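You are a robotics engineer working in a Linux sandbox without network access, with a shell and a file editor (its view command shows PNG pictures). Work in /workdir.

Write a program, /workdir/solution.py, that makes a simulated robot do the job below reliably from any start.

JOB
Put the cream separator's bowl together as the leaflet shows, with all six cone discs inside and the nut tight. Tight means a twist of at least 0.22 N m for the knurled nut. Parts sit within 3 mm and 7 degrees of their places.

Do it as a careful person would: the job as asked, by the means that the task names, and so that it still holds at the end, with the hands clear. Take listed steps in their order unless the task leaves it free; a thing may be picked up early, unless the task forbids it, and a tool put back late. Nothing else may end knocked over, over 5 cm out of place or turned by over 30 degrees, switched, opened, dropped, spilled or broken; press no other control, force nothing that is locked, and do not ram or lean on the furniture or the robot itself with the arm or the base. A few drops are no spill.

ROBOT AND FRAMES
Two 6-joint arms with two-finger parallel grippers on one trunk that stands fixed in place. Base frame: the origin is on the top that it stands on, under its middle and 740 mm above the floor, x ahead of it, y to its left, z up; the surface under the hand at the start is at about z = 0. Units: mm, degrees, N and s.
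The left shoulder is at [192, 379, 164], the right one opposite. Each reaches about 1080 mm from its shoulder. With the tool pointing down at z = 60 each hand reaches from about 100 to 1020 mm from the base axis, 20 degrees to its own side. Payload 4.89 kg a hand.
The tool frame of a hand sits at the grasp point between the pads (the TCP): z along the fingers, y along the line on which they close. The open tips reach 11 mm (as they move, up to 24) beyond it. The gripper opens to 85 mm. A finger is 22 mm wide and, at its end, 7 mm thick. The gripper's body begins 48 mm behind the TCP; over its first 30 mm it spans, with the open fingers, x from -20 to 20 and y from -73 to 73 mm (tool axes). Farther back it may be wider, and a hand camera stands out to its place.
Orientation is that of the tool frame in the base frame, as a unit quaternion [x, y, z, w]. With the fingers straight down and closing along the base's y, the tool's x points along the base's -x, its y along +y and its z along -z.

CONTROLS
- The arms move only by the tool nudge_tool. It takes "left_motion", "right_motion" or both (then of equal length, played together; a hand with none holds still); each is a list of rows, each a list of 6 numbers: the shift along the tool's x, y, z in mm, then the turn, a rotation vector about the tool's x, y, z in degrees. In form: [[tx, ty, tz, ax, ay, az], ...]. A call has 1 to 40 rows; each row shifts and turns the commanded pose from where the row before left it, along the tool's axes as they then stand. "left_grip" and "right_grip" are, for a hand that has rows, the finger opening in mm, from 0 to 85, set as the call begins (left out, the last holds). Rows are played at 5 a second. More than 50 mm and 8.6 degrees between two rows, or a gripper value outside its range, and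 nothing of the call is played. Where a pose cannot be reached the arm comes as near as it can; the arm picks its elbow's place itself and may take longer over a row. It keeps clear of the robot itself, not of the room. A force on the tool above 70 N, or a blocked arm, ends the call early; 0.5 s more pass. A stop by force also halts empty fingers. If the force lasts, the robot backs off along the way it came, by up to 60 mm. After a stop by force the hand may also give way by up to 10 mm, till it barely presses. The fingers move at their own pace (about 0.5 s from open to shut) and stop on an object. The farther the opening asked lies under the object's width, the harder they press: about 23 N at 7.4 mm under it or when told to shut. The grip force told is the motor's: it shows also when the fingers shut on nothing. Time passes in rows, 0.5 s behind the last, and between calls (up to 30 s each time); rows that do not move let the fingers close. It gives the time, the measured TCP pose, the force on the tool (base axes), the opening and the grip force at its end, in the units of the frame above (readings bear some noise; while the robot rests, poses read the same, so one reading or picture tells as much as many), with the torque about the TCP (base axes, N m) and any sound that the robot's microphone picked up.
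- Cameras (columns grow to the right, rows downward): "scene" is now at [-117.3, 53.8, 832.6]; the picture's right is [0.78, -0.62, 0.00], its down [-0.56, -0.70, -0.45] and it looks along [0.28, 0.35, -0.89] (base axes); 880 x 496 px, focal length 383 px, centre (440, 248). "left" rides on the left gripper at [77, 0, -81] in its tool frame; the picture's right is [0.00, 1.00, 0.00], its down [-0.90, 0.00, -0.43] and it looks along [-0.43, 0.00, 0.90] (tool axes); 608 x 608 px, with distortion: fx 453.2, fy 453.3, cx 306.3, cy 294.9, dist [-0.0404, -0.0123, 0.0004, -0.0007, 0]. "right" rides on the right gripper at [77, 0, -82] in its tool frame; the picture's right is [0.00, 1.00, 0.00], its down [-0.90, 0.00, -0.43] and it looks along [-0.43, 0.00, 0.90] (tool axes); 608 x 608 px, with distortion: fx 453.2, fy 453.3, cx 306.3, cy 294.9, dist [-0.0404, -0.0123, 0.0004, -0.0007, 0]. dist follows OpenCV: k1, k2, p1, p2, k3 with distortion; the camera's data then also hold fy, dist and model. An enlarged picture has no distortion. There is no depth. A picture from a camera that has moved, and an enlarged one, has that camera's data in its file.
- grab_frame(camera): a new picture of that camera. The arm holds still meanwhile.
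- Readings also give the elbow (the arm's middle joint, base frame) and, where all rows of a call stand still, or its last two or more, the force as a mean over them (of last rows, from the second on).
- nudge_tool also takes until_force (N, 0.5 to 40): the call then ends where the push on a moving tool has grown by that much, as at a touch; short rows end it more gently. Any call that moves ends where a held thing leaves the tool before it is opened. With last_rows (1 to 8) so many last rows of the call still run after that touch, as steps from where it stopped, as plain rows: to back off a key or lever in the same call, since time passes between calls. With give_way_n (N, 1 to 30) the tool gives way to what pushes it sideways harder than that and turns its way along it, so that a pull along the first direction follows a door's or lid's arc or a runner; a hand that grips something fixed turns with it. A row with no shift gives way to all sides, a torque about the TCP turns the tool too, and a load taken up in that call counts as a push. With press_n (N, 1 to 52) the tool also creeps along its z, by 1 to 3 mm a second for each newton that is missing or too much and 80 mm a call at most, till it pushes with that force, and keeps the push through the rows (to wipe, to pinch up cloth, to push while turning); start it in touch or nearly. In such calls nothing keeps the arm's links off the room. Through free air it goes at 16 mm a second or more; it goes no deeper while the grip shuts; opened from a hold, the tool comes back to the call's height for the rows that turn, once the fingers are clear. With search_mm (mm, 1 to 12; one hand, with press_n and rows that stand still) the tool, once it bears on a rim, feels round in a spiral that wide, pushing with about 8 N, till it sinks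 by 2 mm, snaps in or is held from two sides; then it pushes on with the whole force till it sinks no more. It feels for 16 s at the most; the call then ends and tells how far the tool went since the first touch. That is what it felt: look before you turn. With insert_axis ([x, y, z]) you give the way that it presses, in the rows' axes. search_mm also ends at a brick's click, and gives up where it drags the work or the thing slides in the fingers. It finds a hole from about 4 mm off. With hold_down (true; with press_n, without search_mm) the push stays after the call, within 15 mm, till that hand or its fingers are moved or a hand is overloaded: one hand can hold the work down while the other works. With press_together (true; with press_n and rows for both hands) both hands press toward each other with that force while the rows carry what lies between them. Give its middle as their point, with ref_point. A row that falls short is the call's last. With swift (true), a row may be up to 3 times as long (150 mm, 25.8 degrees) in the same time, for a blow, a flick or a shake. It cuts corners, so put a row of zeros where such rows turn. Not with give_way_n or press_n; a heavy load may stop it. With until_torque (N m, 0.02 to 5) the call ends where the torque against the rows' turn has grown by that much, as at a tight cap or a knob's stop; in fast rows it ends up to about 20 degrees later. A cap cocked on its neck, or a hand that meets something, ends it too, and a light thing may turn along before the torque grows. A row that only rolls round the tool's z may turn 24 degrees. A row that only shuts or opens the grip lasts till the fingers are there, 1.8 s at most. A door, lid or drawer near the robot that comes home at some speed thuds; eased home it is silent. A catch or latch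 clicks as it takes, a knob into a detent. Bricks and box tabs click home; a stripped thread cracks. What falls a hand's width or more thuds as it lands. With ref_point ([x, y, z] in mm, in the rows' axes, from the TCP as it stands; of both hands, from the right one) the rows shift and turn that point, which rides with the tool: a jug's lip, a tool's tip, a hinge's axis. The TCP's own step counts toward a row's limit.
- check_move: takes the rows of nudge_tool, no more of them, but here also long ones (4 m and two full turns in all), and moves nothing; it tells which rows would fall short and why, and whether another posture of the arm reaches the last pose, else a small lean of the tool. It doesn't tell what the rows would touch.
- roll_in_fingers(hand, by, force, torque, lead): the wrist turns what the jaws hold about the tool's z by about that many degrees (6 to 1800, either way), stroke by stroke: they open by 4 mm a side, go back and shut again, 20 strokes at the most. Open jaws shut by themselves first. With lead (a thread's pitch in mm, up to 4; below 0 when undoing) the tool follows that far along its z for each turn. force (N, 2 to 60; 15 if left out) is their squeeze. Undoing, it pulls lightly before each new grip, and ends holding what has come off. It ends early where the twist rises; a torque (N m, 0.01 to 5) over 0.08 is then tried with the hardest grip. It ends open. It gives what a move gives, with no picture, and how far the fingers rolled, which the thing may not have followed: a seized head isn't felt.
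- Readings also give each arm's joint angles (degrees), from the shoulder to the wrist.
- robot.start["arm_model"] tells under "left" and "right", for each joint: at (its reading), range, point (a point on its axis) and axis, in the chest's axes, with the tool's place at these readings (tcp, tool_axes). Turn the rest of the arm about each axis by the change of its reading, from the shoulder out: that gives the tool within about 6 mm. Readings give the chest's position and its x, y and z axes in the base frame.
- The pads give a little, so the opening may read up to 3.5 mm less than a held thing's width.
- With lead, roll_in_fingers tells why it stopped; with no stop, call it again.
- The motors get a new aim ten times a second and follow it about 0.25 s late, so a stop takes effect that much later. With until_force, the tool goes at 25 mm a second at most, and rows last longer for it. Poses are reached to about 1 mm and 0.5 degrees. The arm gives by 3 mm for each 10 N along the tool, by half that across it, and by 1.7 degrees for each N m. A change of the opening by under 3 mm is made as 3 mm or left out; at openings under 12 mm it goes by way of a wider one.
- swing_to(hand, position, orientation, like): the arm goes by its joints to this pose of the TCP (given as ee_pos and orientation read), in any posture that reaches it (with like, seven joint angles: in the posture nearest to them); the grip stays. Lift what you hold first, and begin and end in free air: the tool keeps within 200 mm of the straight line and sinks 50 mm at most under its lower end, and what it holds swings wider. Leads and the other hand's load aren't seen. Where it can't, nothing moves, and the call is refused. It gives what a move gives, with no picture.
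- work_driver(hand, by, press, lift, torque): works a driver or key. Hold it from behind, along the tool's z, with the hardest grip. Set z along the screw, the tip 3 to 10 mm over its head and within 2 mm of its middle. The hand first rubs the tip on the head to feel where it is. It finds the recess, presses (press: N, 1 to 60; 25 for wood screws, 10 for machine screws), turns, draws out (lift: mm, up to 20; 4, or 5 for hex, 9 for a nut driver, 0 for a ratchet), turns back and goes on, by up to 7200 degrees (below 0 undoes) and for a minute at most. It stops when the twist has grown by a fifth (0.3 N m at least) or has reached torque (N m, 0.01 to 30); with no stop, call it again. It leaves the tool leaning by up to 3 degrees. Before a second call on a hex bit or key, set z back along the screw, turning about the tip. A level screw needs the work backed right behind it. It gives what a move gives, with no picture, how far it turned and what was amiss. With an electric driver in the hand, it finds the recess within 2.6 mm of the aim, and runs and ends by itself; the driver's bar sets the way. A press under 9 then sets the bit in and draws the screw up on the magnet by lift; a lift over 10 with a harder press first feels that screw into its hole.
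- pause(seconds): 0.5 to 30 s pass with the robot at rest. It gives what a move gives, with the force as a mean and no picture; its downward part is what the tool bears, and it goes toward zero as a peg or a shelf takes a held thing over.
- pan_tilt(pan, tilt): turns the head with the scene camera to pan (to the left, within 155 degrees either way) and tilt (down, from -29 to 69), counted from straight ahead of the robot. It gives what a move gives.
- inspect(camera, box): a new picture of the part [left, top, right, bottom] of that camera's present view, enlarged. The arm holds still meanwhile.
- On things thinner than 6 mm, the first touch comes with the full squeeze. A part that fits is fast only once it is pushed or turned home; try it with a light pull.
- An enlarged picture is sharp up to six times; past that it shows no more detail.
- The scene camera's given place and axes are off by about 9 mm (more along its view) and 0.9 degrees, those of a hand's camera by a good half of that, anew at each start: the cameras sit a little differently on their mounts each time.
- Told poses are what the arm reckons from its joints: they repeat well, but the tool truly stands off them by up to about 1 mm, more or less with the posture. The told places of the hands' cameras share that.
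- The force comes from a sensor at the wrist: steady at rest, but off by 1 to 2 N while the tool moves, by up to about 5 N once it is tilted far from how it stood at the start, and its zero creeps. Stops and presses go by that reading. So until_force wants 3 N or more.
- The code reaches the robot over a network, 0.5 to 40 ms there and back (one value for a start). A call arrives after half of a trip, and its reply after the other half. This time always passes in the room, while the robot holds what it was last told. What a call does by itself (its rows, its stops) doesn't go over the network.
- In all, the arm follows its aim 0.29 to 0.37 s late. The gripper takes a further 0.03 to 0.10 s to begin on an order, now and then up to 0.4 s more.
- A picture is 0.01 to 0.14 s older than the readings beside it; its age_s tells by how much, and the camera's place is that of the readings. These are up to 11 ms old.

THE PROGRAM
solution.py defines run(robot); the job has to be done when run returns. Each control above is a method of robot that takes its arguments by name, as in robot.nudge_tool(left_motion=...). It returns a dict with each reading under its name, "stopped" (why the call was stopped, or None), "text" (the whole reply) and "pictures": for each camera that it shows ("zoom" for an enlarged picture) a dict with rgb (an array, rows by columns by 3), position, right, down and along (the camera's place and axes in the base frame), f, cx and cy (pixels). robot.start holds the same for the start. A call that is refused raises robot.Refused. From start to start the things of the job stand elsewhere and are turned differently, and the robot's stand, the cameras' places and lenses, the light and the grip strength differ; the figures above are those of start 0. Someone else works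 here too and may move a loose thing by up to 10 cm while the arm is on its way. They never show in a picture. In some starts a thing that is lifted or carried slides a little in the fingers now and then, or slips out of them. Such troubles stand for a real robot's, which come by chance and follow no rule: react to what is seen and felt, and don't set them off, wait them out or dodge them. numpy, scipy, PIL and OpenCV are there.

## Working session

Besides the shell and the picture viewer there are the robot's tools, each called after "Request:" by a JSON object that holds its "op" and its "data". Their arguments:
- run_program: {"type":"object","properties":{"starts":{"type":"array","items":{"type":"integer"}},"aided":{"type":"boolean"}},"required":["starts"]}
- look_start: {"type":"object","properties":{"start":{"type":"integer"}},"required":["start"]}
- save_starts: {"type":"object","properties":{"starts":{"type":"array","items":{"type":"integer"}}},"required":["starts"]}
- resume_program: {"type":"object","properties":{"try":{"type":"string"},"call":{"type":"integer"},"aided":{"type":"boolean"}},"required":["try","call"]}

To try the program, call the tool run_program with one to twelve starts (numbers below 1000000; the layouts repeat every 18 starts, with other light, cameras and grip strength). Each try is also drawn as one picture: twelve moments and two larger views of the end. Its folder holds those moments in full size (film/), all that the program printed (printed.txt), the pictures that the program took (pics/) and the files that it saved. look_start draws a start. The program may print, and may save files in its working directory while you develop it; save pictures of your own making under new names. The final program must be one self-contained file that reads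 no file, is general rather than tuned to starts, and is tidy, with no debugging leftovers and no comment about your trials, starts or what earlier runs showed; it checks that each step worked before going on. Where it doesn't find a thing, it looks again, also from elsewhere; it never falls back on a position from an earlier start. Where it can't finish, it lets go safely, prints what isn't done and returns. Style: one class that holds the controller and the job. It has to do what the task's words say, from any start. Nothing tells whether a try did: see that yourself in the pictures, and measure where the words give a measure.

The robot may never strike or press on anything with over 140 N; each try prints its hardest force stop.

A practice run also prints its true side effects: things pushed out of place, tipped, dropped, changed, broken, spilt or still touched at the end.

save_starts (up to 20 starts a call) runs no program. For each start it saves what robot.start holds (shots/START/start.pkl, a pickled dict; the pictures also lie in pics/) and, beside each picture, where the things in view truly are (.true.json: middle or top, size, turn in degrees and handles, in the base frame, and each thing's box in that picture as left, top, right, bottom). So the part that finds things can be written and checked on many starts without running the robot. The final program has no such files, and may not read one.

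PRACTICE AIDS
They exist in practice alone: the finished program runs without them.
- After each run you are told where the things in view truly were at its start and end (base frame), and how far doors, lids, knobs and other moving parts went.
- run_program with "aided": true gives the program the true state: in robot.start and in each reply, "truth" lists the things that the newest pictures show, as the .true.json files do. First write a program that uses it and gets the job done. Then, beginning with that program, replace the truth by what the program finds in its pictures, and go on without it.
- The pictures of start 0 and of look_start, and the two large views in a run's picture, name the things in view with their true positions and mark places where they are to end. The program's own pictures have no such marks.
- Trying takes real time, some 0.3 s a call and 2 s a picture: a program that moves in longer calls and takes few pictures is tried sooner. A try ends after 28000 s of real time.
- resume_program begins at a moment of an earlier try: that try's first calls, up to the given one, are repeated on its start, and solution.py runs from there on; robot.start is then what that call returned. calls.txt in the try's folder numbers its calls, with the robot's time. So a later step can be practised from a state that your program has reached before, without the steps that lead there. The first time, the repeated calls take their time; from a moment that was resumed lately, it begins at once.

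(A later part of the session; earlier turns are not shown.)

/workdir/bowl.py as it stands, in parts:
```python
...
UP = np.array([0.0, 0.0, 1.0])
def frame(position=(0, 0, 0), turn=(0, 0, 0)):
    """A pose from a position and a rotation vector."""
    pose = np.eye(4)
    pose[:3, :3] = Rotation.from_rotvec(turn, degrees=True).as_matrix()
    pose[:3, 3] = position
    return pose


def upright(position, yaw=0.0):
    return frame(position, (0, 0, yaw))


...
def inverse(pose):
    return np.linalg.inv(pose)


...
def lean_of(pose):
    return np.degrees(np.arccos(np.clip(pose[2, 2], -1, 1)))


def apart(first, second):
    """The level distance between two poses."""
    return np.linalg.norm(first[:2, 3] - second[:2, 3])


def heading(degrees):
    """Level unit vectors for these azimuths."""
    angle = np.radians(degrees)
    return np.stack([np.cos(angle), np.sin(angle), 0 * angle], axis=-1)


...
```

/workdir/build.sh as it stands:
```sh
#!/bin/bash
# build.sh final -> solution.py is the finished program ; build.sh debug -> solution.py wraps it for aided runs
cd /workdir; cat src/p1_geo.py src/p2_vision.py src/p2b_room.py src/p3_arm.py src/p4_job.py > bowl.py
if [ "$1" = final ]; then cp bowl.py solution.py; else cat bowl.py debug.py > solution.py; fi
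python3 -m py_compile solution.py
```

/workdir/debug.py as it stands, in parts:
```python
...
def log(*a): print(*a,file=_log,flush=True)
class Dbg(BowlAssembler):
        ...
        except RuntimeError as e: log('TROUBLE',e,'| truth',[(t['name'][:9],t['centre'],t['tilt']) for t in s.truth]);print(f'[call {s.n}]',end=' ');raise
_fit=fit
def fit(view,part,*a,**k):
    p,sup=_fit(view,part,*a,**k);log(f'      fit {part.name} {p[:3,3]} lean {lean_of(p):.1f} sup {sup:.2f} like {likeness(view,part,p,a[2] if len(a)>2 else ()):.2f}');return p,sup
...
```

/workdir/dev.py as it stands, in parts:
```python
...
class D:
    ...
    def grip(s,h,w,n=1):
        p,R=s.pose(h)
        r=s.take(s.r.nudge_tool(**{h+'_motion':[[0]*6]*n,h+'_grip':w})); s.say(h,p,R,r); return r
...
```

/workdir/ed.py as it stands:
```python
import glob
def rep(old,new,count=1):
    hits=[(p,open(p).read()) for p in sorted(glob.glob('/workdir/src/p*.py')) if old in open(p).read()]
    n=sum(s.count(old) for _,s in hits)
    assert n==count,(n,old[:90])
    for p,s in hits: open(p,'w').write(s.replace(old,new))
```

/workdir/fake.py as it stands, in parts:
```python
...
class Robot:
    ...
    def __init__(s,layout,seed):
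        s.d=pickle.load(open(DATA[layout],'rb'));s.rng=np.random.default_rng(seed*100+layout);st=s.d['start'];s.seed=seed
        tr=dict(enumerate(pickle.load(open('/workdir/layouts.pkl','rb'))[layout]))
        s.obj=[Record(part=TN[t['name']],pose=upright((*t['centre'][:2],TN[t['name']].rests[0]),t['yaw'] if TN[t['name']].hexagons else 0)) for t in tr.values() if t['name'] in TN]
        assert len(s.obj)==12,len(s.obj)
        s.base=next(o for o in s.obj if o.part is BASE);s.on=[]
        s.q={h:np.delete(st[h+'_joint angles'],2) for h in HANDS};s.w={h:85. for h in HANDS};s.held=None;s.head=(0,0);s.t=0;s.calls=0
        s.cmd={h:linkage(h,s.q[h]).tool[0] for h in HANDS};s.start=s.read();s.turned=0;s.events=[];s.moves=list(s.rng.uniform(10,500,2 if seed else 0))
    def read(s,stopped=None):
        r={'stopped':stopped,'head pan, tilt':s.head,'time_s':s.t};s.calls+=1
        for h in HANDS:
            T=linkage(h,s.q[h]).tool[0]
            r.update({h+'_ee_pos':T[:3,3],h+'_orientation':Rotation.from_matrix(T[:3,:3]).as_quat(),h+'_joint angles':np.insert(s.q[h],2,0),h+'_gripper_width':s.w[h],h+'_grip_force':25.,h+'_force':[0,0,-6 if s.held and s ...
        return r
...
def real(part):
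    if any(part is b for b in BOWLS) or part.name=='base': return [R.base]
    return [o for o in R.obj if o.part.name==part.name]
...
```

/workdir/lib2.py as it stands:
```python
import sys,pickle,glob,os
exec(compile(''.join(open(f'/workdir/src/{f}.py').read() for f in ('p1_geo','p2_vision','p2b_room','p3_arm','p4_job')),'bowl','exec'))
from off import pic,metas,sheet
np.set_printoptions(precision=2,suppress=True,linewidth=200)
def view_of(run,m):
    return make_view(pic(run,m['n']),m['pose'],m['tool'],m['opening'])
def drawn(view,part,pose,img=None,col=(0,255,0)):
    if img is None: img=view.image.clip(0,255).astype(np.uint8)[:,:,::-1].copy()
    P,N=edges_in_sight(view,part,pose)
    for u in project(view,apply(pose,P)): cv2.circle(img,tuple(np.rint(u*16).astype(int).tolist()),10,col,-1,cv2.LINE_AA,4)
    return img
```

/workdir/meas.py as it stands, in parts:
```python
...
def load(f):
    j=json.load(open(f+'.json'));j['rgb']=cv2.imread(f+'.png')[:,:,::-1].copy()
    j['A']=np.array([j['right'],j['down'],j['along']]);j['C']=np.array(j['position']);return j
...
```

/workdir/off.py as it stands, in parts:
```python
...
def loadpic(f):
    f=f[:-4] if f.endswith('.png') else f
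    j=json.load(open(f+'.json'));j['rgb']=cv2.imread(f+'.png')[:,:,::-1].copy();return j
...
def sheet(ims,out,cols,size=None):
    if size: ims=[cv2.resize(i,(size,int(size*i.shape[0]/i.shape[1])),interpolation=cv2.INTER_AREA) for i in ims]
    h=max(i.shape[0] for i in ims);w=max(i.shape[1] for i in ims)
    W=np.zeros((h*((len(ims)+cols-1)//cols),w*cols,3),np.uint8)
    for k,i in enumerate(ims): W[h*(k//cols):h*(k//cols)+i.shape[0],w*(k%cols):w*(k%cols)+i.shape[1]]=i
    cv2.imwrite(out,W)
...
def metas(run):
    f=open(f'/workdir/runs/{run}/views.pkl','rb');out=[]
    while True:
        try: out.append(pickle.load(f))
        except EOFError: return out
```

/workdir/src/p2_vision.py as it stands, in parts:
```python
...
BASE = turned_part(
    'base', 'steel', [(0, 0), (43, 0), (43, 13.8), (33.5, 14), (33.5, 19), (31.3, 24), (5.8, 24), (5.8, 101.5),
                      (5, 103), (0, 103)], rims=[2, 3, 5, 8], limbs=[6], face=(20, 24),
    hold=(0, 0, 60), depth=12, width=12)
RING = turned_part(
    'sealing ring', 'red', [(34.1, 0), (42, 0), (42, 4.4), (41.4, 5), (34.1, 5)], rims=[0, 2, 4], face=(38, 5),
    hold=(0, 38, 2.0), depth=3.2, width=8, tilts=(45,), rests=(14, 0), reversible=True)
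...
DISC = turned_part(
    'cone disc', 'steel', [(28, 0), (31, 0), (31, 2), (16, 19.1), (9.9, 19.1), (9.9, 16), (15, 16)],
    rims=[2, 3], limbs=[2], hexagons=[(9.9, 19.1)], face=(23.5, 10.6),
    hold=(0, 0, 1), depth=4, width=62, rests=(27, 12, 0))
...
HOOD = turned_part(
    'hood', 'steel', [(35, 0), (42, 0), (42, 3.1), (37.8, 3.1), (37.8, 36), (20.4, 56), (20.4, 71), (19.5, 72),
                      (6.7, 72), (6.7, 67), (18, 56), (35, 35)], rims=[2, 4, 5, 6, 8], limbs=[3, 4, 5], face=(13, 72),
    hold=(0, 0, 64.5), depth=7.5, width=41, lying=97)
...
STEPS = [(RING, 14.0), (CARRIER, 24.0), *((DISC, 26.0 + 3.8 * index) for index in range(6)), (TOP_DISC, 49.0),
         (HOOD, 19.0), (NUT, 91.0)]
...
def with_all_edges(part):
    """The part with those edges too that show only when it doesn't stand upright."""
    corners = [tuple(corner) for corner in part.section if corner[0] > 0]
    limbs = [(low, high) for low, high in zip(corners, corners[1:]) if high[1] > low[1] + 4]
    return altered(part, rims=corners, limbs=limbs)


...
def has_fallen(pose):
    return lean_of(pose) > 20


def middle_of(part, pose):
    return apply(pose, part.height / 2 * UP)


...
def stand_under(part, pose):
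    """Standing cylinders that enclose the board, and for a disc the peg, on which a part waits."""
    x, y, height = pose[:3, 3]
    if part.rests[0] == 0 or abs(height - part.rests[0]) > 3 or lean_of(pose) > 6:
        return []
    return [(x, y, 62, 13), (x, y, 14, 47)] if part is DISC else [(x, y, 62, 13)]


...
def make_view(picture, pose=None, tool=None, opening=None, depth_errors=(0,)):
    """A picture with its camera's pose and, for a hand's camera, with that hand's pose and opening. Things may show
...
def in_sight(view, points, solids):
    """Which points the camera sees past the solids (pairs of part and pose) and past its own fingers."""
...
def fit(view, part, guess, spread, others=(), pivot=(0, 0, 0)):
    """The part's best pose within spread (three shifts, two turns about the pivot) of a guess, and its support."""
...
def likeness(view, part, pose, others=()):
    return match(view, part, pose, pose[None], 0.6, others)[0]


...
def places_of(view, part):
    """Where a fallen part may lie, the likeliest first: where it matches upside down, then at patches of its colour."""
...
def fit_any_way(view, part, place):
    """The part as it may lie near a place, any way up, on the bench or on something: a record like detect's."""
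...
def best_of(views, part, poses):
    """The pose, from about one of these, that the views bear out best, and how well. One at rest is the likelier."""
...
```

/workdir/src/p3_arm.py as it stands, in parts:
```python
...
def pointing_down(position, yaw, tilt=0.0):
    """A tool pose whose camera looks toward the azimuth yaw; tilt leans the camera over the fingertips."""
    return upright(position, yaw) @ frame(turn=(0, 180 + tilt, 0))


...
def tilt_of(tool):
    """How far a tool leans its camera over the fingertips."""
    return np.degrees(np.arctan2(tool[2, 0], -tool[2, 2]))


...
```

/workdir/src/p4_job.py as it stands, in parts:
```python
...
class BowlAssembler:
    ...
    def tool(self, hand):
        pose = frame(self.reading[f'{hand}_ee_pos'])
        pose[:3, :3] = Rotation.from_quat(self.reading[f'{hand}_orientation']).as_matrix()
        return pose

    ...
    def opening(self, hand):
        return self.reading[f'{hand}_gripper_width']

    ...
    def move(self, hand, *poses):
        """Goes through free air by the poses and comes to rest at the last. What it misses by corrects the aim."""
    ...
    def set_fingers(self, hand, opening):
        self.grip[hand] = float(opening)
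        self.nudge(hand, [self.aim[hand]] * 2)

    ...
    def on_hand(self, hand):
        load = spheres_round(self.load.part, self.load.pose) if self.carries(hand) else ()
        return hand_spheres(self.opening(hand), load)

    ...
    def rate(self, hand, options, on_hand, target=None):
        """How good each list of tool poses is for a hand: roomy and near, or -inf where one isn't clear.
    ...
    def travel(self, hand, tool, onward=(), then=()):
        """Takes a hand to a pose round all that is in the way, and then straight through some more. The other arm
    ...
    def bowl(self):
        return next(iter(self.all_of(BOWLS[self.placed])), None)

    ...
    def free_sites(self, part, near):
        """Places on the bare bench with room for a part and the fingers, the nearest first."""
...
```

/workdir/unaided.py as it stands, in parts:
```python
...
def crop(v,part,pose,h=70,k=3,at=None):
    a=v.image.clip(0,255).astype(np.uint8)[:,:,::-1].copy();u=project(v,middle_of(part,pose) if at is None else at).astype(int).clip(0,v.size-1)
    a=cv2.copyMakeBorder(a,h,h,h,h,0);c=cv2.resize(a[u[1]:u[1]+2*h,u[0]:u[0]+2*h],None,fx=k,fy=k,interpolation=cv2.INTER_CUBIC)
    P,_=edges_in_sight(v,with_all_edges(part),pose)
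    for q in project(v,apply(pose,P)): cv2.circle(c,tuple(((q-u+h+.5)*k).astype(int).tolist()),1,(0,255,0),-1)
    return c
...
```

```bash
cd /workdir && cat /tmp/f0.txt /tmp/f1.txt | grep -v "^The " | uniq -c | cut -c1-330; grep -n "inspect\|nudge" runs/044_start441/calls.txt | sed -n 95,112p
```

```text
      1 Step 4: the cone disc slipped out of the fingers.
      1 Step 8: the base is no longer where it was seen.
      1 == L0 seed1 done 11 sim 655 calls 384 cpu 24 ? ? L:seal L:disc DROP[244. 444.]180 R:cone ->[140. -20.]180 L:cone ->[141. -28.]0 L:cone ->[320. 240.]0 ? L:base ->[200. -40.]0 L:cone R:top L:hood L:nut ['base[309. 484.]->[216. 482.]@7', 'nut[170.  46.]->[146. 106.]@7']
      1 Step 3: the cone disc slipped out of the fingers.
      1 Step 10: the hood is no longer where it was seen.
      1 == L1 seed1 done 11 sim 510 calls 327 cpu 43 ? L:seal L:disc DROP[289. 285.]180 L:cone ->[140. 160.]180 L:cone ->[142. -28.]0 L:cone L:top L:hood L:hood L:nut ['hood[239. -40.]->[ 160. -101.]@5']
      1 Step 3: the cone disc slipped out of the fingers.
      1 Step 11: the fingers missed the nut.
      1 Step 11: the base is no longer where it was seen.
      1 == L2 seed1 done 11 sim 482 calls 323 cpu 12 ? R:seal R:disc DROP[305.  52.]180 R:cone ->[306.  35.]0 R:cone R:top R:hood R:nut ['hood[ 323. -244.]->[ 237. -266.]@2', 'base[108.  95.]->[ 80. 190.]@10']
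      1 Step 3: the cone disc slipped out of the fingers.
      1 == L3 seed1 done 11 sim 515 calls 323 cpu 12 ? R:seal R:disc DROP[315. 147.]180 L:cone ^178 ->[341. 132.]0 L:cone L:top L:hood L:nut ['hood[ 358. -210.]->[ 301. -287.]@2', 'top disc[ 179. -138.]->[ 237. -124.]@5']
      1 Step 4: the cone disc slipped out of the fingers.
      1 Step 11: the base is no longer where it was seen.
      1 == L4 seed1 done 11 sim 582 calls 350 cpu 21 ? ? ? ? ? R:base ->[220. -20.]0 R:seal R:disc DROP[321. 287.]180 R:cone ^178 ->[168. 281.]0 R:cone R:top R:hood R:nut ['top disc[129.  10.]->[136. -77.]@7', 'base[220. -20.]->[138.  36.]@10']
      1 Step 3: the cone disc slipped out of the fingers.
      1 == L5 seed1 done 11 sim 527 calls 324 cpu 17 ? R:seal R:disc DROP[296. 296.]180 R:cone ->[208. 281.]0 R:cone R:top R:hood R:nut ['top disc[ 79. 281.]->[126. 249.]@7']
      1 Step 3: the cone disc slipped out of the fingers.
      1 == L6 seed1 done 11 sim 523 calls 334 cpu 27 ? ? L:seal R:disc DROP[357. 159.]180 L:cone ->[367. 164.]0 L:cone R:top R:hood R:nut ->[ 60. 200.]0 R:nut ['disc carrier[191. 380.]->[252. 401.]@0']
      1 Step 6: the cone disc slipped out of the fingers.
      1 Step 10: the hood is no longer where it was seen.
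      1 == L7 seed1 done 11 sim 576 calls 357 cpu 22 ? ? R:seal R:disc DROP[644. 397.]180 L:cone ->[405. 206.]0 L:cone R:top R:hood ? R:hood R:nut ->[ 60. 120.]0 L:nut ['nut[20. 88.]->[ 27. 157.]@5', 'hood[135.   9.]->[212.   1.]@8']
      1 Step 6: the cone disc slipped out of the fingers.
      3 Step 8: no clear way for the left hand.
      1 Step 8: the base is no longer where it was seen.
      1 == L8 seed1 done 11 sim 634 calls 379 cpu 79 ? ? ? R:base ->[120. 120.]0 R:seal R:disc DROP[199. 214.]180 L:cone ->[180.  20.]180 L:cone L:cone L:cone R:cone ^178 ->[183.  28.]0 L:cone L:top L:hood L:nut ['base[120. 120.]->[ 48. 146.]@7', 'nut[278. 246.]->[362. 199.]@8']
      1 Step 4: the cone disc slipped out of the fingers.
      1 == L9 seed1 done 11 sim 512 calls 336 cpu 14 ? L:seal L:disc DROP[457. 197.]180 L:cone ->[240.  -0.]180 L:cone ->[240.  -8.]0 L:cone R:top R:hood R:nut ['hood[223. 301.]->[169. 234.]@7']
      1 Step 5: the cone disc slipped out of the fingers.
      1 == L10 seed1 done 11 sim 494 calls 314 cpu 14 ? ? ? ? R:seal R:disc DROP[360.  58.]180 R:cone ->[224. -67.]0 R:cone R:top R:hood R:nut ['nut[ 282. -205.]->[ 269. -154.]@7']
      1 Step 7: the cone disc slipped out of the fingers.
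      1 == L11 seed1 done 11 sim 527 calls 346 cpu 11 R:seal R:disc DROP[248. 318.]180 L:cone ->[220. 340.]180 L:cone ->[228. 339.]0 R:cone R:top R:hood R:nut ->[180. 300.]0 R:nut ['top disc[133.  76.]->[ 86. 103.]@2', 'nut[164. 225.]->[163. 321.]@2']
      1 Step 3: the cone disc slipped out of the fingers.
      1 Step 3: no clear way for the left hand.
      1 Step 3: the cone disc is nowhere to be seen.
      5 Step 3: no clear way for the left hand.
      1 Step 3: the cone disc is nowhere to be seen.
      3 Step 3: no clear way for the left hand.
      1 Not done: cone disc, cone disc, cone disc, cone disc, cone disc, cone disc, top disc, hood, nut
      1 == L12 seed1 done 2 sim 717 calls 326 cpu 551 R:seal R:disc DROP[367. 197.]180 ? ? ? ? ? ? ? ? ? ? ? ? ? ? ? ? ? ? ? ? ? ? ? ? ? ? ? ? ? ? ? ? ? ? ? ? ? ? ? ? ? ? ? ? ? ? ? ? ? ? ? ? ? ? ? ? ? ? ? ? ? ? ? ['top disc[349. 175.]->[371. 120.]@1', 'base[290. 284.]->[249. 350.]@2']
103:103 222.0 s nudge_tool
104:104 222.0 s inspect
105:105 225.1 s nudge_tool
106:106 227.6 s nudge_tool
107:107 229.6 s nudge_tool
108:108 231.6 s nudge_tool
109:109 233.7 s nudge_tool
110:110 235.0 s nudge_tool
111:111 236.0 s nudge_tool
112:112 236.1 s inspect
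113:113 243.7 s inspect
114:114 253.2 s nudge_tool
115:115 253.2 s inspect
116:116 256.0 s nudge_tool
117:117 258.5 s nudge_tool
118:118 260.5 s nudge_tool
119:119 262.5 s nudge_tool
120:120 265.0 s nudge_tool
```

```bash
cd /workdir && kill -- -$(cat /tmp/bash_jobs.1000/ae511661db08/pid); sleep 1; tail -n 4 /tmp/f1.txt | cut -c1-300; DROP=2 V=1 timeout 100 python3 -u fake.py 1 12 > /tmp/v12.txt 2>&1; grep -n "slipped" /tmp/v12.txt; awk '/slipped/{f=1} f' /tmp/v12.txt | head -60 | cut -c1-150
```

```text
Step 6: the cone disc slipped out of the fingers.
The nut was tightened with 0.40 and 0.40 N m.
The bowl is together and the nut is tight.
== L13 seed1 done 11 sim 539 calls 338 cpu 12 ? R:seal R:disc DROP[ 46. 172.]180 L:cone ->[ 83. 192.]0 R:cone R:top R:hood R:nut ['base[171. 162.]->[222. 129.]@0', 'nut[218. -46.]->[ 224. -145.]@1']
61:Step 3: the cone disc slipped out of the fingers.
Step 3: the cone disc slipped out of the fingers.
    r 2 [413. 314. 142.] [  55.   48.   51.   99.   90. -123.] 12.0
    r 3 [413. 314. 190.] [  55.   47.   46.   93.   90. -123.] 12.0
PLAN right False [  55.   47.   46.   93.   90. -123.] [45. 46. 35. 81. 90. 32.] 2
PLAN right False [  55.   47.   46.   93.   90. -123.] [45. 46. 35. 81. 90. 32.] 2
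    r 22 [525. 235. 280.] [45. 46. 35. 81. 90. 32.] 12.0
PLAN right False [45. 46. 35. 81. 90. 32.] [68. 49. 27. 77. 90.  7.] 2
PLAN right False [45. 46. 35. 81. 90. 32.] [68. 49. 27. 77. 90.  7.] 2
    r 13 [233. 376. 289.] [68. 49. 27. 77. 90.  7.] 12.0
PLAN left False [144. -30.  90.  60.  90.   0.] [ 49.  21.  70.  91.  90. 119.] 4
PLAN left False [144. -30.  90.  60.  90.   0.] [ 49.  21.  70.  91.  90. 119.] 3
PLAN right True [68. 49. 27. 77. 90.  7.] [119.  -8. 112. 104.  90.   0.] None
PLAN right True [68. 49. 27. 77. 90.  7.] [110. -11. 112. 102.  90.   0.] None
PLAN right True [68. 49. 27. 77. 90.  7.] [119.  -8. 112. 104.  90.   0.] None
PLAN right True [68. 49. 27. 77. 90.  7.] [108.  -9.  93.  84.  90.   0.] None
PLAN right True [68. 49. 27. 77. 90.  7.] [ 69. -29. 121.  92.  90.   0.] 2
    r 26 [  38. -108.  282.] [ 69. -29. 121.  92.  90.   0.] 12.0
PLAN left True [144. -30.  90.  60.  90.   0.] [ 49.  21.  70.  91.  90. 119.] 4
    l 40 [ 381. -153.  311.] [ 49.  21.  70.  91.  90. 119.] 85.0
    l 1 [ 381. -153.  311.] [ 49.  21.  70.  91.  90. 119.] 85.0
PLAN left False [ 49.  21.  70.  91.  90. 119.] [ 72.  26.  61.  87.  90. 129.] 2
PLAN left False [ 49.  21.  70.  91.  90. 119.] [ 72.  26.  61.  87.  90. 129.] 2
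PLAN right True [ 69. -29. 121.  92.  90.   0.] [119.  -8. 112. 104.  90.   0.] None
PLAN right True [ 69. -29. 121.  92.  90.   0.] [108.  -9.  93.  84.  90.   0.] None
PLAN right True [ 69. -29. 121.  92.  90.   0.] [119.  -8. 112. 104.  90.   0.] None
PLAN right True [ 69. -29. 121.  92.  90.   0.] [108.  -9.  93.  84.  90.   0.] None
PLAN left True [ 49.  21.  70.  91.  90. 119.] [ 64. -12.  30.  18.  90.   0.] 3
    l 37 [ -2. 242. 711.] [ 64. -12.  30.  18.  90.  -0.] 85.0
PLAN left False [ 64. -12.  30.  18.  90.  -0.] [ 72.  26.  61.  87.  90. 129.] 3
PLAN right True [ 69. -29. 121.  92.  90.   0.] [119.  -8. 112. 104.  90.   0.] None
PLAN right True [ 69. -29. 121.  92.  90.   0.] [108.  -9.  93.  84.  90.   0.] None
Step 3: no clear way for the left hand.
    r 2 [  38. -108.  282.] [ 69. -29. 121.  92.  90.   0.] 12.0
PLAN left False [ 64. -12.  30.  18.  90.  -0.] [   5.    8.   83.   92.   90. -137.] 3
PLAN left False [ 64. -12.  30.  18.  90.  -0.] [   5.    8.   83.   92.   90. -137.] 3
    l 25 [601. 241. 330.] [   5.    8.   83.   92.   90. -137.] 85.0
PLAN right False [ 69. -29. 121.  92.  90.   0.] [66. 53. 16. 69. 90.  8.] 2
PLAN right False [ 69. -29. 121.  92.  90.   0.] [66. 53. 16. 69. 90.  8.] 2
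PLAN left True [   5.    8.   83.   92.   90. -137.] [ 80. -12.  30.  18.  90.   0.] 4
    l 40 [-49. 266. 711.] [ 80. -12.  30.  18.  90.   0.] 85.0
    l 1 [-49. 266. 711.] [ 80. -12.  30.  18.  90.   0.] 85.0
    r 28 [259. 372. 318.] [66. 53. 16. 69. 90.  8.] 12.0
PLAN left False [ 80. -12.  30.  18.  90.   0.] [ 59.  30.  64.  95.  90. 119.] 3
PLAN left False [ 80. -12.  30.  18.  90.   0.] [ 59.  30.  64.  95.  90. 119.] 3
PLAN right True [66. 53. 16. 69. 90.  8.] [119.  -8. 112. 104.  90.   0.] None
PLAN right True [66. 53. 16. 69. 90.  8.] [108.  -9.  93.  84.  90.   0.] None
PLAN right True [66. 53. 16. 69. 90.  8.] [106.  -4. 114. 110.  90.   0.] None
PLAN right True [66. 53. 16. 69. 90.  8.] [ 61. -29. 130. 101.  90.   0.] 2
    r 29 [  76. -111.  218.] [ 61. -29. 130. 101.  90.  -0.] 12.0
PLAN left True [ 80. -12.  30.  18.  90.   0.] [ 59.  30.  64.  95.  90. 119.] 4
    l 40 [ 308. -207.  281.] [ 57.  24.  71.  94.  90. 119.] 85.0
    l 3 [ 308. -255.  254.] [ 59.  30.  64.  95.  90. 119.] 85.0
PLAN left False [ 59.  30.  64.  95.  90. 119.] [ 79.   7.  95. 102.  90. -36.] 2
PLAN left False [ 59.  30.  64.  95.  90. 119.] [ 79.   7.  95. 102.  90. -36.] 2
PLAN left True [ 59.  30.  64.  95.  90. 119.] [ 64. -12.  30.  18.  90.   0.] 3
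    l 39 [ -2. 242. 711.] [ 64. -12.  30.  18.  90.   0.] 85.0
PLAN left False [ 64. -12.  30.  18.  90.   0.] [ 79.   7.  95. 102.  90. -36.] 2
PLAN right True [ 61. -29. 130. 101.  90.  -0.] [ 19. -29. 120.  90.  90.   0.] 2
    r 11 [ 287. -203.  291.] [ 19. -29. 120.  90.  90.  -0.] 12.0
    l 17 [  29. -131.  261.] [ 79.   7.  95. 102.  90. -36.] 85.0
```

```bash
cd /workdir && cat > /tmp/e5.py <<'EOF'
import sys;sys.path.insert(0,'/workdir')
from ed import rep
rep('''        """Whether two things are too close to be both real. A coloured part that fell may lie on another one."""
        part = STEPS[self.done][0]
        if self.troubles and part.colour != 'steel' and (first.part is part) != (second.part is part):
            return False
''','''        """Whether two things are too close to be both real. A part that fell may lie on another one, but two of steel
        are too easily taken for each other."""
        names = {first.part.name, second.part.name}
        if self.troubles and {STEPS[self.done][0].name} < names and not names <= {BASE.name, DISC.name, HOOD.name}:
            return False
''')
EOF
python3 /tmp/e5.py && (DROP=2 timeout 280 python3 fake.py 1 12 14 15 16 17 > /tmp/f1.txt 2>&1 & DROP=2 V=1 timeout 280 python3 fake.py 1 8 > /tmp/v8.txt 2>&1; wait); grep -v "^The " /tmp/f1.txt | uniq -c | cut -c1-300; grep -n -B12 -m1 "no clear" /tmp/v8.txt | cut -c1-150; sed -n '/^128 /,/^140 /p' runs/044_start441/calls.txt | head -0; python3 - <<'EOF'
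import pickle,numpy as np
m=pickle.load(open('/tmp/m441.pkl','rb'));print(np.round(m,6).tolist())
EOF
```

```text
      1 Step 3: the cone disc slipped out of the fingers.
      1 == L12 seed1 done 11 sim 491 calls 314 cpu 17 R:seal R:disc DROP[367. 197.]180 L:cone ->[181. 232.]0 R:cone R:top R:hood R:nut ['top disc[349. 175.]->[371. 120.]@1']
      1 Step 3: the cone disc slipped out of the fingers.
      1 == L14 seed1 done 11 sim 524 calls 333 cpu 63 ? R:seal R:disc DROP[267. 307.]180 L:cone ->[240. 340.]180 L:cone ->[228. 338.]0 R:cone R:top R:hood R:nut ['hood[230. -44.]->[296. -45.]@1', 'nut[ 20. 258.]->[108. 246.]@9']
      1 Step 7: the cone disc slipped out of the fingers.
      1 == L15 seed1 done 11 sim 526 calls 342 cpu 19 ? ? R:seal L:disc DROP[235. 381.]180 ? L:cone ->[140. 160.]180 L:cone ->[142. 152.]0 L:cone L:top R:hood R:nut ['top disc[264. -12.]->[299. -73.]@7', 'hood[193. 296.]->[243. 312.]@9']
      1 Step 1: the base is no longer where it was seen.
      1 Step 3: the cone disc slipped out of the fingers.
      1 == L16 seed1 done 11 sim 599 calls 369 cpu 20 ? ? ? ? ? ? ? R:seal R:base ->[360. 200.]0 R:disc DROP[482. 228.]180 L:cone ->[220. 240.]180 L:cone ->[220. 232.]0 R:cone R:top R:hood R:nut ['base[232. 420.]->[224. 470.]@0', 'nut[ 15. 278.]->[-21. 210.]@10']
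      1 Step 5: the cone disc slipped out of the fingers.
      1 == L17 seed1 done 11 sim 548 calls 344 cpu 34 ? ? ? ? ? ? R:seal R:disc R:base ->[220. 220.]0 DROP[212. 341.]180 L:cone ->[123. 232.]0 R:cone R:top R:hood L:nut ['nut[-26. 105.]->[-63. 180.]@0']
209-TAKE left cone disc [180.  20.  19.]
210-PLAN left False [ 28. -11. 129.  98.  49.  60.] [ 55.  -9. 122. 113.  90.  65.] 2
211-    l 9 [180.  20. 190.] [ 55.  -9. 122. 113.  90.  65.] 76.0
212-PLAN left False [ 55.  -9. 122. 113.  90.  65.] [ 55.  -9. 122. 113.  90. 125.] 2
213-    l 10 [180.  20. 190.] [ 55.  -9. 122. 113.  90. 125.] 76.0
214-PLAN left False [ 55.  -9. 122. 113.  90. 125.] [ 81.  29.  84.  75. 117. 150.] 2
215-PLAN right True [ 65. -35. 113.  79.  90.  -0.] [108.  -9.  91.  82.  90.   0.] None
216-PLAN right True [ 65. -35. 113.  79.  90.  -0.] [108.  -9.  91.  82.  90.   0.] None
217-PLAN left True [ 55.  -9. 122. 113.  90. 125.] [ 64. -12.  30.  18.  90.   0.] 2
218-    l 21 [ -2. 242. 711.] [ 64. -12.  30.  18.  90.   0.] 76.0
219-PLAN left False [ 64. -12.  30.  18.  90.   0.] [ 81.  29.  84.  75. 117. 150.] 2
220-PLAN right True [ 65. -35. 113.  79.  90.  -0.] [108.  -9.  91.  82.  90.   0.] None
221:Step 8: no clear way for the left hand.
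[[0.005594, -0.904074, -0.42734, 75.966736], [0.999982, 0.005989, 0.000421, 0.260483], [0.002178, -0.427335, 0.904091, -82.88441], [0.0, 0.0, 0.0, 1.0]]
```

```bash
cd /workdir && cp debug.py old/debug_plain.py && python3 - <<'EOF'
import pickle,numpy as np
L=pickle.load(open('layouts.pkl','rb'))[9]
print([(t['name'][:6],t['centre']) for t in L])
s=open('debug.py').read()
s=s.replace("_fit=fit\n",'''    fell=();STOP=99
    def thread_on(s,h,foot):
        if s.STOP==8 and not s.resumed and s.load.part is DISC and s.done in(2,4,6) and s.done not in s.fell:
            s.fell+=(s.done,);rng=np.random.default_rng(int(s.reading['time_s']*10))
            sites=s.free_sites(DISC,s.bowl.pose)[:120]
            for k in rng.permutation(len(sites)):
                opts=[[pointing_down(sites[k][:3,3]+z*UP,y,t) for z in(150,75)] for y in range(0,360,20) for t in(88,)]
                r=s.rate(h,opts,s.on_hand(h),Record(part=DISC,pose=sites[k]))
                if np.isfinite(r.max()): break
            w=opts[r.argmax()];s.travel(h,w[0],w[1:],then=w[1:]);log('INDUCED DROP',w[1][:3,3])
            load,s.load=s.load,None;s.set_fingers(h,80);s.move(h,w[0]);s.load=load;s.set_fingers(h,0)
        super().thread_on(h,foot)
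    def survey(s):
        super().survey();s.resumed=s.robot.start['time_s']>1
        if s.resumed:
            s.placed=s.done=5;s.hand='left';s.troubles=1;s.grip['left']=s.opening('left')
            s.mounts['left']=np.array([[0.005594,-0.904074,-0.42734,75.966736],[0.999982,0.005989,0.000421,0.260483],[0.002178,-0.427335,0.904091,-82.88441],[0,0,0,1]])
            s.lost_at=s.dropped['cone disc']=upright((549,450,100));s.touched={'cone disc'}
            for x,y in((413,314),(481,382),(345,382),(549,450)): s.fixtures+=stand_under(DISC,upright((x,y,27)))
            s.fixtures+=stand_under(RING,upright((*RINGAT,14)))
Dbg.STOP=8
RINGAT=%s
_ds=Dbg.do_step
def _do(s,*a):
    if s.done>=s.STOP: raise KeyError('stop')
    _ds(s,*a)
Dbg.do_step=_do
_fit=fit
'''%str(tuple([t for t in L if 'ring' in t['name']][0]['centre'][:2])))
open('debug.py','w').write(s)
EOF
./build.sh debug
```

```text
[('separa', [341.0, 196.0, 52.0]), ('cone d', [345.0, 382.0, 36.0]), ('cone d', [413.0, 450.0, 36.0]), ('cone d', [481.0, 518.0, 36.0]), ('cone d', [413.0, 314.0, 36.0]), ('cone d', [481.0, 382.0, 36.0]), ('cone d', [549.0, 450.0, 36.0]), ('disc c', [114.0, 157.0, 25.0]), ('top di', [15.0, 216.0, 17.0]), ('sealin', [247.0, 120.0, 17.0]), ('bowl h', [223.0, 301.0, 36.0]), ('knurle', [101.0, 49.0, 8.0]), ('leafle', [562.0, 82.0, 133.0])]
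```

Request:
{"op": "resume_program", "data": {"try": "044_start441", "call": 111, "aided": true}}

```text
start 441: the program ran to its end; ended at 428 s after 90 calls; force stops 0; side effects: none; picture: runs/046_start441/film.png
truly, at the start (base frame, mm): separator bowl base middle [341.0, 196.0, 52.0], turned -112.0 degrees; cone disc middle [345.0, 382.0, 36.0], turned -135.0 degrees; cone disc middle [413.0, 450.0, 36.0], turned -124.0 degrees; cone disc middle [481.0, 518.0, 36.0], turned -113.0 degrees; cone disc middle [413.0, 314.0, 36.0], turned -102.0 degrees; cone disc middle [481.0, 382.0, 36.0], turned -91.0 degrees; cone disc middle [549.0, 450.0, 36.0], turned -80.0 degrees; disc carrier middle [114.0, 157.0, 25.0], turned -35.0 degrees; top disc middle [15.0, 216.0, 17.0], turned 37.0 degrees; sealing ring middle [247.0, 120.0, 17.0], turned -135.0 degrees; bowl hood middle [223.0, 301.0, 36.0], turned -151.0 degrees; knurled nut middle [101.0, 49.0, 8.0], turned -157.0 degrees; leaflet middle [562.0, 82.0, 133.0], turned -131.0 degrees
truly, at the end (base frame, mm): 
[call 68] Step 8: the cone disc cannot be made out in the fingers.
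[call 71] Step 8: the cone disc cannot be made out in the fingers.
Step 8: the cone disc met something on its way down.
[call 79] Step 8: the cone disc cannot be made out in the fingers.
Step 8: the cone disc slipped out of the fingers.
                                                    ~~~~~~~~~~~~^^^^^
  File "solution.py", line 1566, in take
    self.calibrate(hand)
    ~~~~~~~~~~~~~~^^^^^^
  File "solution.py", line 1994, in calibrate
    log('CALIBRATE',h);super().calibrate(h);d=inverse(CAMERA_MOUNT)@s.mounts[h];log('MOUNT',d[:3,3],turn_of(d).round(2).tolist())
                       ~~~~~~~~~~~~~~~~~^^^
  File "solution.py", line 1481, in calibrate
    places.append(self.locate(hand, views[-1], thing)[:3, 3])
                  ~~~~~~~~~~~~~~~~~~~~~~~~~~~~~~~~~~~^^^^^^^
TypeError: 'NoneType' object is not subscriptable

calls 90 pics 29 sim 427.6 real 249 cpu 45 mem 244
```

```bash
cd /workdir && sed -i 's/def locate(s,h,v,t): super().locate(h,v,t);s.cmp(.LOCATE.,t.part,t.pose)/def locate(s,h,v,t): r=super().locate(h,v,t);s.cmp("LOCATE",t.part,t.pose);return r/' debug.py old/debug_plain.py && grep -v "^      fit\|^PLAN" runs/046_start441/log.txt | awk '/STEP 8/{f=1} f' | cut -c1-210 | head -60; grep "NOTE\|any " runs/046_start441/log.txt | head -12 | cut -c1-200; ls runs/046_start441/pics | grep png | tr '\n' ' '
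```

```text
STEP 8 cone disc call 58
TAKE left cone disc [582.1 309.8  27. ]
  #59 t358.7 (5) l rows21  [581.9, 309.8, 149.1] [ -3.  10. 109. 119.  90. -42.] F [-0.3, 0.3, 0.0] Tz 0.02 w 77.7 0.0  
  #60 pic21 (1) left 
LOCATE cone disc [578.  314.9  20.5] no truth
  #61 t361.4 (2) l rows7  [544.5, 339.5, 149.7] [-13.  -1. 127. 137.  77. -56.] F [0.1, 0.6, 0.2] Tz -0.02 w 77.7 0.1  
  #62 pic22 (1) left 
LOCATE cone disc [584.8 309.1  12. ] no truth
  #63 t364.4 (2) l rows8  [583.3, 310.6, 78.5] [-12.  12. 129. 156.  69. -54.] F [-0.6, 1.0, 1.1] Tz 0.01 w 77.7 0.0  
  #64 t366.9 (2) l rows2 {'until_force': 5} [582.6, 310.6, 31.3] [-12.  19. 131. 165.  69. -54.] F [-0.6, 1.0, 0.8] Tz 0.0 w 77.7 0.0  
  #65 t368.9 (2) l rows2  [582.5, 310.6, 31.3] [-12.  19. 131. 165.  69. -54.] F [-0.3, 0.9, 1.0] Tz 0.0 w 61.6 38.1  
  #66 t370.9 (3) l rows7  [582.5, 310.6, 145.3] [-12.   4. 125. 144.  69. -54.] F [-0.1, 1.0, -0.1] Tz -0.02 w 61.6 38.4  
  #67 t375.0 (5) l rows17  [330.2, 169.5, 144.9] [   4.  -17.  137.  112.   66. -108.] F [0.6, 1.2, 0.3] Tz -0.02 w 61.6 39.0  
  #68 pic23 (1) left 
TROUBLE the cone disc cannot be made out in the fingers | truth [('separator', [341.0, 196.0, 52.0], 0), ('cone disc', [341.0, 196.0, 43.0], 0), ('cone disc', [341.0, 196.0, 47.0], 0), ('cone disc', [341.0, 197
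  #69 t376.4 (2) l rows2  [329.8, 169.5, 190.0] [   4.  -21.  132.  103.   66. -108.] F [-0.2, 0.9, -0.3] Tz 0.01 w 61.6 38.8  
STEP 8 cone disc call 69
  #70 t377.7 (2) l rows3  [329.7, 170.2, 144.9] [   4.  -17.  137.  112.   66. -108.] F [0.0, 1.2, 0.4] Tz 0.03 w 61.6 38.7  
  #71 pic24 (1) left 
TROUBLE the cone disc cannot be made out in the fingers | truth [('separator', [341.0, 196.0, 52.0], 0), ('cone disc', [341.0, 196.0, 43.0], 0), ('cone disc', [341.0, 196.0, 47.0], 0), ('cone disc', [341.0, 197
  #72 t379.0 (2) l rows2  [329.7, 169.7, 190.0] [   4.  -21.  132.  103.   66. -108.] F [0.0, 1.5, -0.3] Tz 0.01 w 61.6 38.2  
PUTDOWN left cone disc tilt -25
  #73 t386.4 (9) l rows33  [159.3, 197.4, 147.5] [ 58. -25. 140. 107. 114. 109.] F [-0.2, -0.5, -0.7] Tz 0.04 w 61.6 38.1  
  #74 pic25 (1) left 
  #75 t387.6 (1) l rows2  [159.2, 197.2, 147.5] [ 58. -25. 140. 107. 114. 109.] F [-0.4, -0.3, -1.0] Tz 0.02 w 61.6 39.4  
  #76 t393.3 (7) l rows3 {'until_force': 5} [158.6, 197.5, 31.3] [ 58.  -7. 152. 137. 114. 109.] F [-0.4, -0.4, 0.9] Tz 0.02 w 61.6 38.3 row 3 (left hand): TOUCH 
  #77 t394.9 (3) l rows5  [158.0, 198.1, 189.7] [ 58. -28. 135.  99. 114. 109.] F [-0.2, 0.2, -1.4] Tz 0.01 w 61.6 37.8  
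STEP 8 cone disc call 77
  #78 t397.6 (4) l rows10  [350.8, 223.7, 144.9] [ 29.  -8. 131. 119. 115. 100.] F [-0.5, -0.2, -1.0] Tz -0.01 w 61.6 38.6  
  #79 pic26 (1) left 
TROUBLE the cone disc cannot be made out in the fingers | truth [('separator', [341.0, 196.0, 52.0], 0), ('cone disc', [341.0, 196.0, 43.0], 0), ('cone disc', [341.0, 196.0, 47.0], 0), ('cone disc', [341.0, 197
  #80 t398.9 (2) l rows2  [350.8, 223.5, 190.3] [ 29. -12. 127. 110. 115. 100.] F [-0.5, 0.2, -1.2] Tz 0.01 w 61.6 38.7  
PUTDOWN left cone disc tilt -25
  #81 t404.6 (9) l rows31  [279.8, 68.2, 142.0] [ 33.  -6. 127. 118.  80. -35.] F [0.5, 1.1, 0.3] Tz 0.01 w 0.0 31.1 row 21 (left hand): the held thing left the tool ['heard: thud']
  #82 t405.9 (1) l rows2  [279.8, 68.2, 141.9] [ 33.  -6. 127. 118.  80. -35.] F [0.1, 1.3, 0.0] Tz 0.03 w 12.1 0.1  
  #83 t407.1 (1) l rows3  [279.8, 68.3, 190.2] [ 33. -10. 122. 110.  80. -35.] F [-0.1, 0.7, -0.3] Tz 0.0 w 12.1 0.1  
STEP 8 cone disc call 83
  #84 pic27 (1) scene [348, 204, 614, 354]
      any cone disc [330.4   3.    9.9] lean 179 score 0.77
      any cone disc [317.1 192.4  17.9] lean 137 score 0.53
NOTE base(341,197,-0)2.00 nut(103,50,0)1.00 hood(223,301,0)1.00 top(8,198,0)0.96 cone(330,3,19)0.77 missing []
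TAKE right cone disc [330.2   3.2  19.5]
CALIBRATE right
  #85 t417.9 (9) l rows21  [-2.1, 242.4, 710.5] [ 64. -12.  30.  18.  90.   0.] F [0.3, -0.1, -0.3] Tz 0.0 w 12.1 0.1  
  #86 t422.0 (4) r rows17  [342.1, 195.8, 189.7] [  54.   26.   80.  107.   90. -101.] F [-1.2, 0.1, 1.0] Tz 0.01 w 70.0 0.0  
  #87 t422.9 (1) r rows1  [340.7, 196.3, 189.7] [  54.   26.   81.  107.   90. -101.] F [-0.7, 0.3, 0.6] Tz 0.01 w 70.0 0.2  
  #88 pic28 (1) right 
LOCATE base [341.3 198.4   0. ] no truth
  #89 t427.6 (4) r rows5  [283.9, 198.4, 169.4] [  58.   25.   86.  111.   90. -122.] F [0.3, 0.5, 0.8] Tz 0.01 w 70.0 0.1  
  #90 pic29 (1) right 
LOCATE base [340.  198.2   0. ] no truth
Traceback (most recent call last):
  File "solution.py", line 2051, in run
    try: d.run()
         ~~~~~^^
  File "solution.py", line 1945, in run
    self.do_step(*STEPS[self.done])
    ~~~~~~~~~~~~^^^^^^^^^^^^^^^^^^^
  File "solution.py", line 2033, in _do
    _ds(s,*a)
NOTE cone(415,435,27)0.82 cone(482,503,27)0.80 missing ['base', 'cone disc', 'top disc', 'hood', 'nut']
      any cone disc [568.5 294.8  10. ] lean 178 score 0.57
      any cone disc [248.9 684.2  28.1] lean 105 score 0.47
      any cone disc [333.2 194.2  15.6] lean 154 score 0.17
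NOTE cone(415,435,27)0.82 cone(464,497,27)0.81 cone(568,295,20)0.57 missing ['base', 'top disc', 'hood', 'nut']
NOTE cone(483,519,27)0.88 cone(414,452,27)0.84 base(339,199,0)0.81 hood(220,306,0)0.63 cone(568,295,20)0.57 missing ['top disc', 'nut']
NOTE cone(481,518,27)1.00 cone(413,450,27)1.00 base(339,199,0)0.81 hood(220,306,0)0.63 cone(568,295,20)0.57 missing ['top disc', 'nut']
NOTE cone(481,518,27)1.00 cone(413,450,27)1.00 base(339,199,0)0.81 cone(548,289,27)0.69 hood(220,306,0)0.63 missing ['top disc', 'nut']
NOTE cone(481,518,27)1.00 cone(413,450,27)1.00 base(331,181,0)0.82 cone(548,289,27)0.69 hood(220,306,0)0.63 missing ['top disc', 'nut']
NOTE cone(481,518,27)1.00 cone(413,450,27)1.00 base(331,181,0)0.82 cone(548,289,27)0.69 hood(220,306,0)0.63 missing ['top disc', 'nut']
NOTE cone(481,518,27)1.00 cone(413,450,27)1.00 cone(582,310,27)1.00 base(331,181,0)0.82 hood(220,306,0)0.63 missing ['top disc', 'nut']
141_scene.png 143_scene.png 145_scene.png 148_zoom.png 150_zoom.png 153_zoom.png 156_zoom.png 159_zoom.png 161_zoom.png 163_zoom.png 165_zoom.png 168_zoom.png 170_zoom.png 177_zoom.png 179_zoom.png 185_zoom.png 187_zoom.png 190_zoom.png 196_zoom.png 203_zoom.png 205_zoom.png 207_zoom.png 214_zoom.png 217_zoom.png 220_zoom.png 226_zoom.png 231_zoom.png 236_zoom.png 238_zoom.png 
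```

```bash
cd /workdir && cat > t_peg.py <<'EOF'
import os;os.environ['OMP_NUM_THREADS']=os.environ['OPENBLAS_NUM_THREADS']='1'
from lib2 import *
cv2.setNumThreads(1);rng=np.random.default_rng(0);part=DISC;out=[]
for r in sorted(os.path.basename(r) for r in glob.glob('runs/03[045]_start*'))[int(sys.argv[1])::2]:
    try: M=[m for m in metas(r) if m['tool'] is not None and not m['load'] and 2<=m['step']<=7 and m['tool'][2,3]<170]
    except Exception: continue
    k=0
    for a,b in zip(M,M[1:]):
        ts=[t for t in b['truth'] if t['name']=='cone disc' and abs(t['centre'][2]-36)<2 and apart(frame(t['centre']),b['tool'])<25]
        if not ts or k>=2: continue
        c=np.array(ts[0]['centre']);views=[view_of(r,m) for m in (b,a)]
        if not in_sight(views[1],c+31*heading(np.arange(0,360,30))-9*UP,[]).all() or np.linalg.norm(views[0].pose[:3,3]-views[1].pose[:3,3])<60: continue
        k+=1;pose=upright(c-9.5*UP+rng.normal(0,5,3)*[1,1,0]);poses=[pose];vs=[]
        for v in views:
            middle=middle_of(part,pose);vs.append(v)
            places=[p for p in places_of(v,part) if np.linalg.norm(p-middle)<55]
            poses+=[pose]+[fit_any_way(v,part,p).pose for p in (middle,*places[:2])]
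            pose,m=best_of(vs,part,poses)
        print(r[-3:],'lean %.0f'%lean_of(pose),(middle_of(part,pose)-c).round(1),'%.2f'%m,'like %.2f'%likeness(views[0],part,fit(views[0],part,upright(c-9.5*UP),(2,2,1,0,0))[0]),end=' | ',flush=True)
EOF
(timeout 500 python3 t_peg.py 0 > /tmp/p0.txt 2>&1 & timeout 500 python3 t_peg.py 1 > /tmp/p1.txt 2>&1; wait); cat /tmp/p0.txt /tmp/p1.txt | tr '|' '\n' | paste - - 
```

```text
256 lean 0 [-0.6  0.1  0.5] 0.79 like 0.94 	 256 lean 2 [-0.2  0.  -0. ] 0.77 like 0.96 
 258 lean 3 [-0.4 -1.1  0.8] 0.82 like 0.86 	 268 lean 0 [ 0.  -1.   1.1] 0.84 like 0.90 
 268 lean 0 [-0.5 -1.   1.1] 0.81 like 0.87 	 290 lean 0 [0.5 0.3 0.4] 0.73 like 0.94 
 293 lean 0 [0.1 1.3 0.3] 0.85 like 0.87 	 293 lean 0 [  0.2  -0.2 -26.4] 0.53 like 0.16 
 297 lean 0 [ 0.4 -0.2 -0.2] 0.82 like 0.91 	 306 lean 0 [-0.6 -0.7  0.2] 0.82 like 0.91 
 306 lean 0 [-0.5 -0.1  0. ] 0.77 like 0.91 	 257 lean 0 [-0.4 -0.1  0.1] 0.80 like 0.96 
 257 lean 0 [ 0.4 -0.1  0.4] 0.75 like 0.93 	 259 lean 0 [-0.7  0.1 -0.5] 0.78 like 0.91 
 264 lean 0 [-0.2 -0.   0.3] 0.77 like 0.87 	 264 lean 1 [0.3 0.2 0.3] 0.76 like 0.92 
 269 lean 0 [-0.3  0.   1.6] 0.76 like 0.95 	 269 lean 0 [0.  0.5 1.9] 0.76 like 0.90 
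 291 lean 0 [ 0.4  0.1 -0.1] 0.84 like 0.85 	 291 lean 0 [ 0.3  0.3 -0.5] 0.83 like 0.88 
 294 lean 0 [0.3 0.2 0.1] 0.78 like 0.84 	 294 lean 0 [ 0.4  0.7 -0.1] 0.83 like 0.91 
 298 lean 0 [0.2 0.5 0.6] 0.76 like 0.95 	 298 lean 0 [-0.2  0.6  1.3] 0.72 like 0.96 
 303 lean 0 [-0.2 -0.6  1.5] 0.80 like 0.86 	 307 lean 0 [ 0.5 -0.5  1.1] 0.77 like 0.93 
 307 lean 0 [-0.7 -0.4  1.2] 0.81 like 0.88 	 311 lean 0 [  6.4   0.8 -25.4] 0.52 like 0.64 
 311 lean 0 [ 0.1 -0.6 -1.4] 0.84 like 0.93 	 318 lean 0 [-0.2 -0.6  0.1] 0.83 like 0.91 
 318 lean 0 [-0.  -0.4 -0.2] 0.89 like 0.89 	 323 lean 0 [-0.1 -0.1  0.9] 0.78 like 0.89 
 323 lean 5 [0.6 0.4 0.5] 0.80 like 0.90 	 
```

```bash
cd /workdir && cat > /tmp/e6.py <<'EOF'
import sys;sys.path.insert(0,'/workdir')
from ed import rep
rep('''        upset = (self.troubles or part.name in self.dropped) and thing is not self.bowl
        may_have_fallen = has_fallen(thing.pose) or upset and thing.pose[2, 3] < 22
''','''        loose = thing is not self.bowl and (thing.pose[2, 3] < 22 or apart(thing.pose, self.bowl.pose) > 15)
        may_have_fallen = has_fallen(thing.pose) or loose and (self.troubles or part.name in self.dropped)
''')
rep('''        part, guess = self.load.part, view.tool @ self.load.pose
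        shape = with_all_edges(part) if lean_of(guess) > 60 or lean_of(self.load.pose) < 80 else part
        for spread in ((3, 3, 3, 7, 7), (9, 9, 9, 22, 22)):
            pose, support = fit(view, shape, guess, spread, pivot=inverse(self.load.pose)[:3, 3])
''','''        """Corrects the load's pose in the fingers. A disc may turn out to be held upside down."""
        part, near, wide = self.load.part, (3, 3, 3, 7, 7), (9, 9, 9, 22, 22)
        trials = [(self.load.pose, near), (self.load.pose, wide)]
        trials += [(self.load.pose @ frame(2 * UP, (180, 0, 0)), wide)] * (part is DISC)
        for held, spread in trials:
            shape = with_all_edges(part) if lean_of(view.tool @ held) > 60 or lean_of(held) < 80 else part
            pose, support = fit(view, shape, view.tool @ held, spread, pivot=inverse(held)[:3, 3])
''')
EOF
python3 /tmp/e6.py && cat > t_ml.py <<'EOF'
from unaided import *
r='046_start441';M=[m for m in metas(r) if m['load']];ims=[]
files=sorted(glob.glob(f'runs/{r}/pics/*.png'))
for m in M:
    v=make_view(loadpic(files[m['n']-1]),m['pose'],m['tool'],m['opening']);lp=m['load'][1];part=DISC
    for held,spread in ((lp,(3,3,3,7,7)),(lp,(9,9,9,22,22)),(lp@frame(2*UP,(180,0,0)),(9,9,9,22,22))):
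        shape=with_all_edges(part) if lean_of(v.tool@held)>60 or lean_of(held)<80 else part
        p,s=fit(v,shape,v.tool@held,spread,pivot=inverse(held)[:3,3])
        print(m['n'],'sup %.2f lean %.0f'%(s,lean_of(p)),middle_of(part,p),'tilt %.0f'%tilt_of(inverse(p)@v.tool))
    print('   truth',[(t['centre'],t['tilt']) for t in m['truth'] if t['name']=='cone disc' and t['centre'][2]>90]);ims.append(crop(v,DISC,p,h=180,k=1))
sheet(ims,'tmp.png',4)
EOF
python3 t_ml.py
```

```text
14 sup 0.97 lean 1 [351.72 233.67 134.98] tilt 0
14 sup 0.97 lean 1 [351.72 233.68 134.98] tilt 0
14 sup 0.34 lean 173 [354.52 232.11 118.14] tilt -174
   truth []
15 sup 0.95 lean 0 [361.12 249.03 135.77] tilt 0
15 sup 0.95 lean 0 [361.13 249.03 135.77] tilt 0
15 sup 0.41 lean 179 [361.08 249.15 118.56] tilt -180
   truth []
19 sup 0.93 lean 0 [377.48 239.72 134.93] tilt -0
19 sup 0.93 lean 0 [377.48 239.72 134.93] tilt -0
19 sup 0.41 lean 176 [377.18 240.43 118.63] tilt -178
   truth []
23 sup 0.42 lean 1 [329.26 167.43 135.72] tilt -26
23 sup 0.48 lean 23 [327.56 167.44 134.69] tilt -48
23 sup 0.40 lean 179 [328.8  166.31 118.4 ] tilt 156
   truth [([330.0, 169.0, 123.0], 180)]
24 sup 0.40 lean 1 [328.95 167.18 135.58] tilt -25
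24 sup 0.48 lean 19 [330.03 171.15 134.19] tilt -44
24 sup 0.41 lean 179 [328.41 166.88 118.41] tilt 156
   truth [([329.0, 170.0, 123.0], 180)]
25 sup 0.43 lean 9 [160.1  197.29 139.15] tilt -35
25 sup 0.47 lean 27 [159.07 196.49 135.79] tilt -52
25 sup 0.39 lean 179 [160.14 198.58 122.07] tilt 155
   truth [([160.0, 198.0, 126.0], 180)]
26 sup 0.46 lean 0 [352.   226.23 135.5 ] tilt -26
26 sup 0.46 lean 0 [352.   226.23 135.5 ] tilt -26
26 sup 0.40 lean 179 [352.05 226.17 118.99] tilt 155
   truth [([351.0, 224.0, 124.0], 180)]
```

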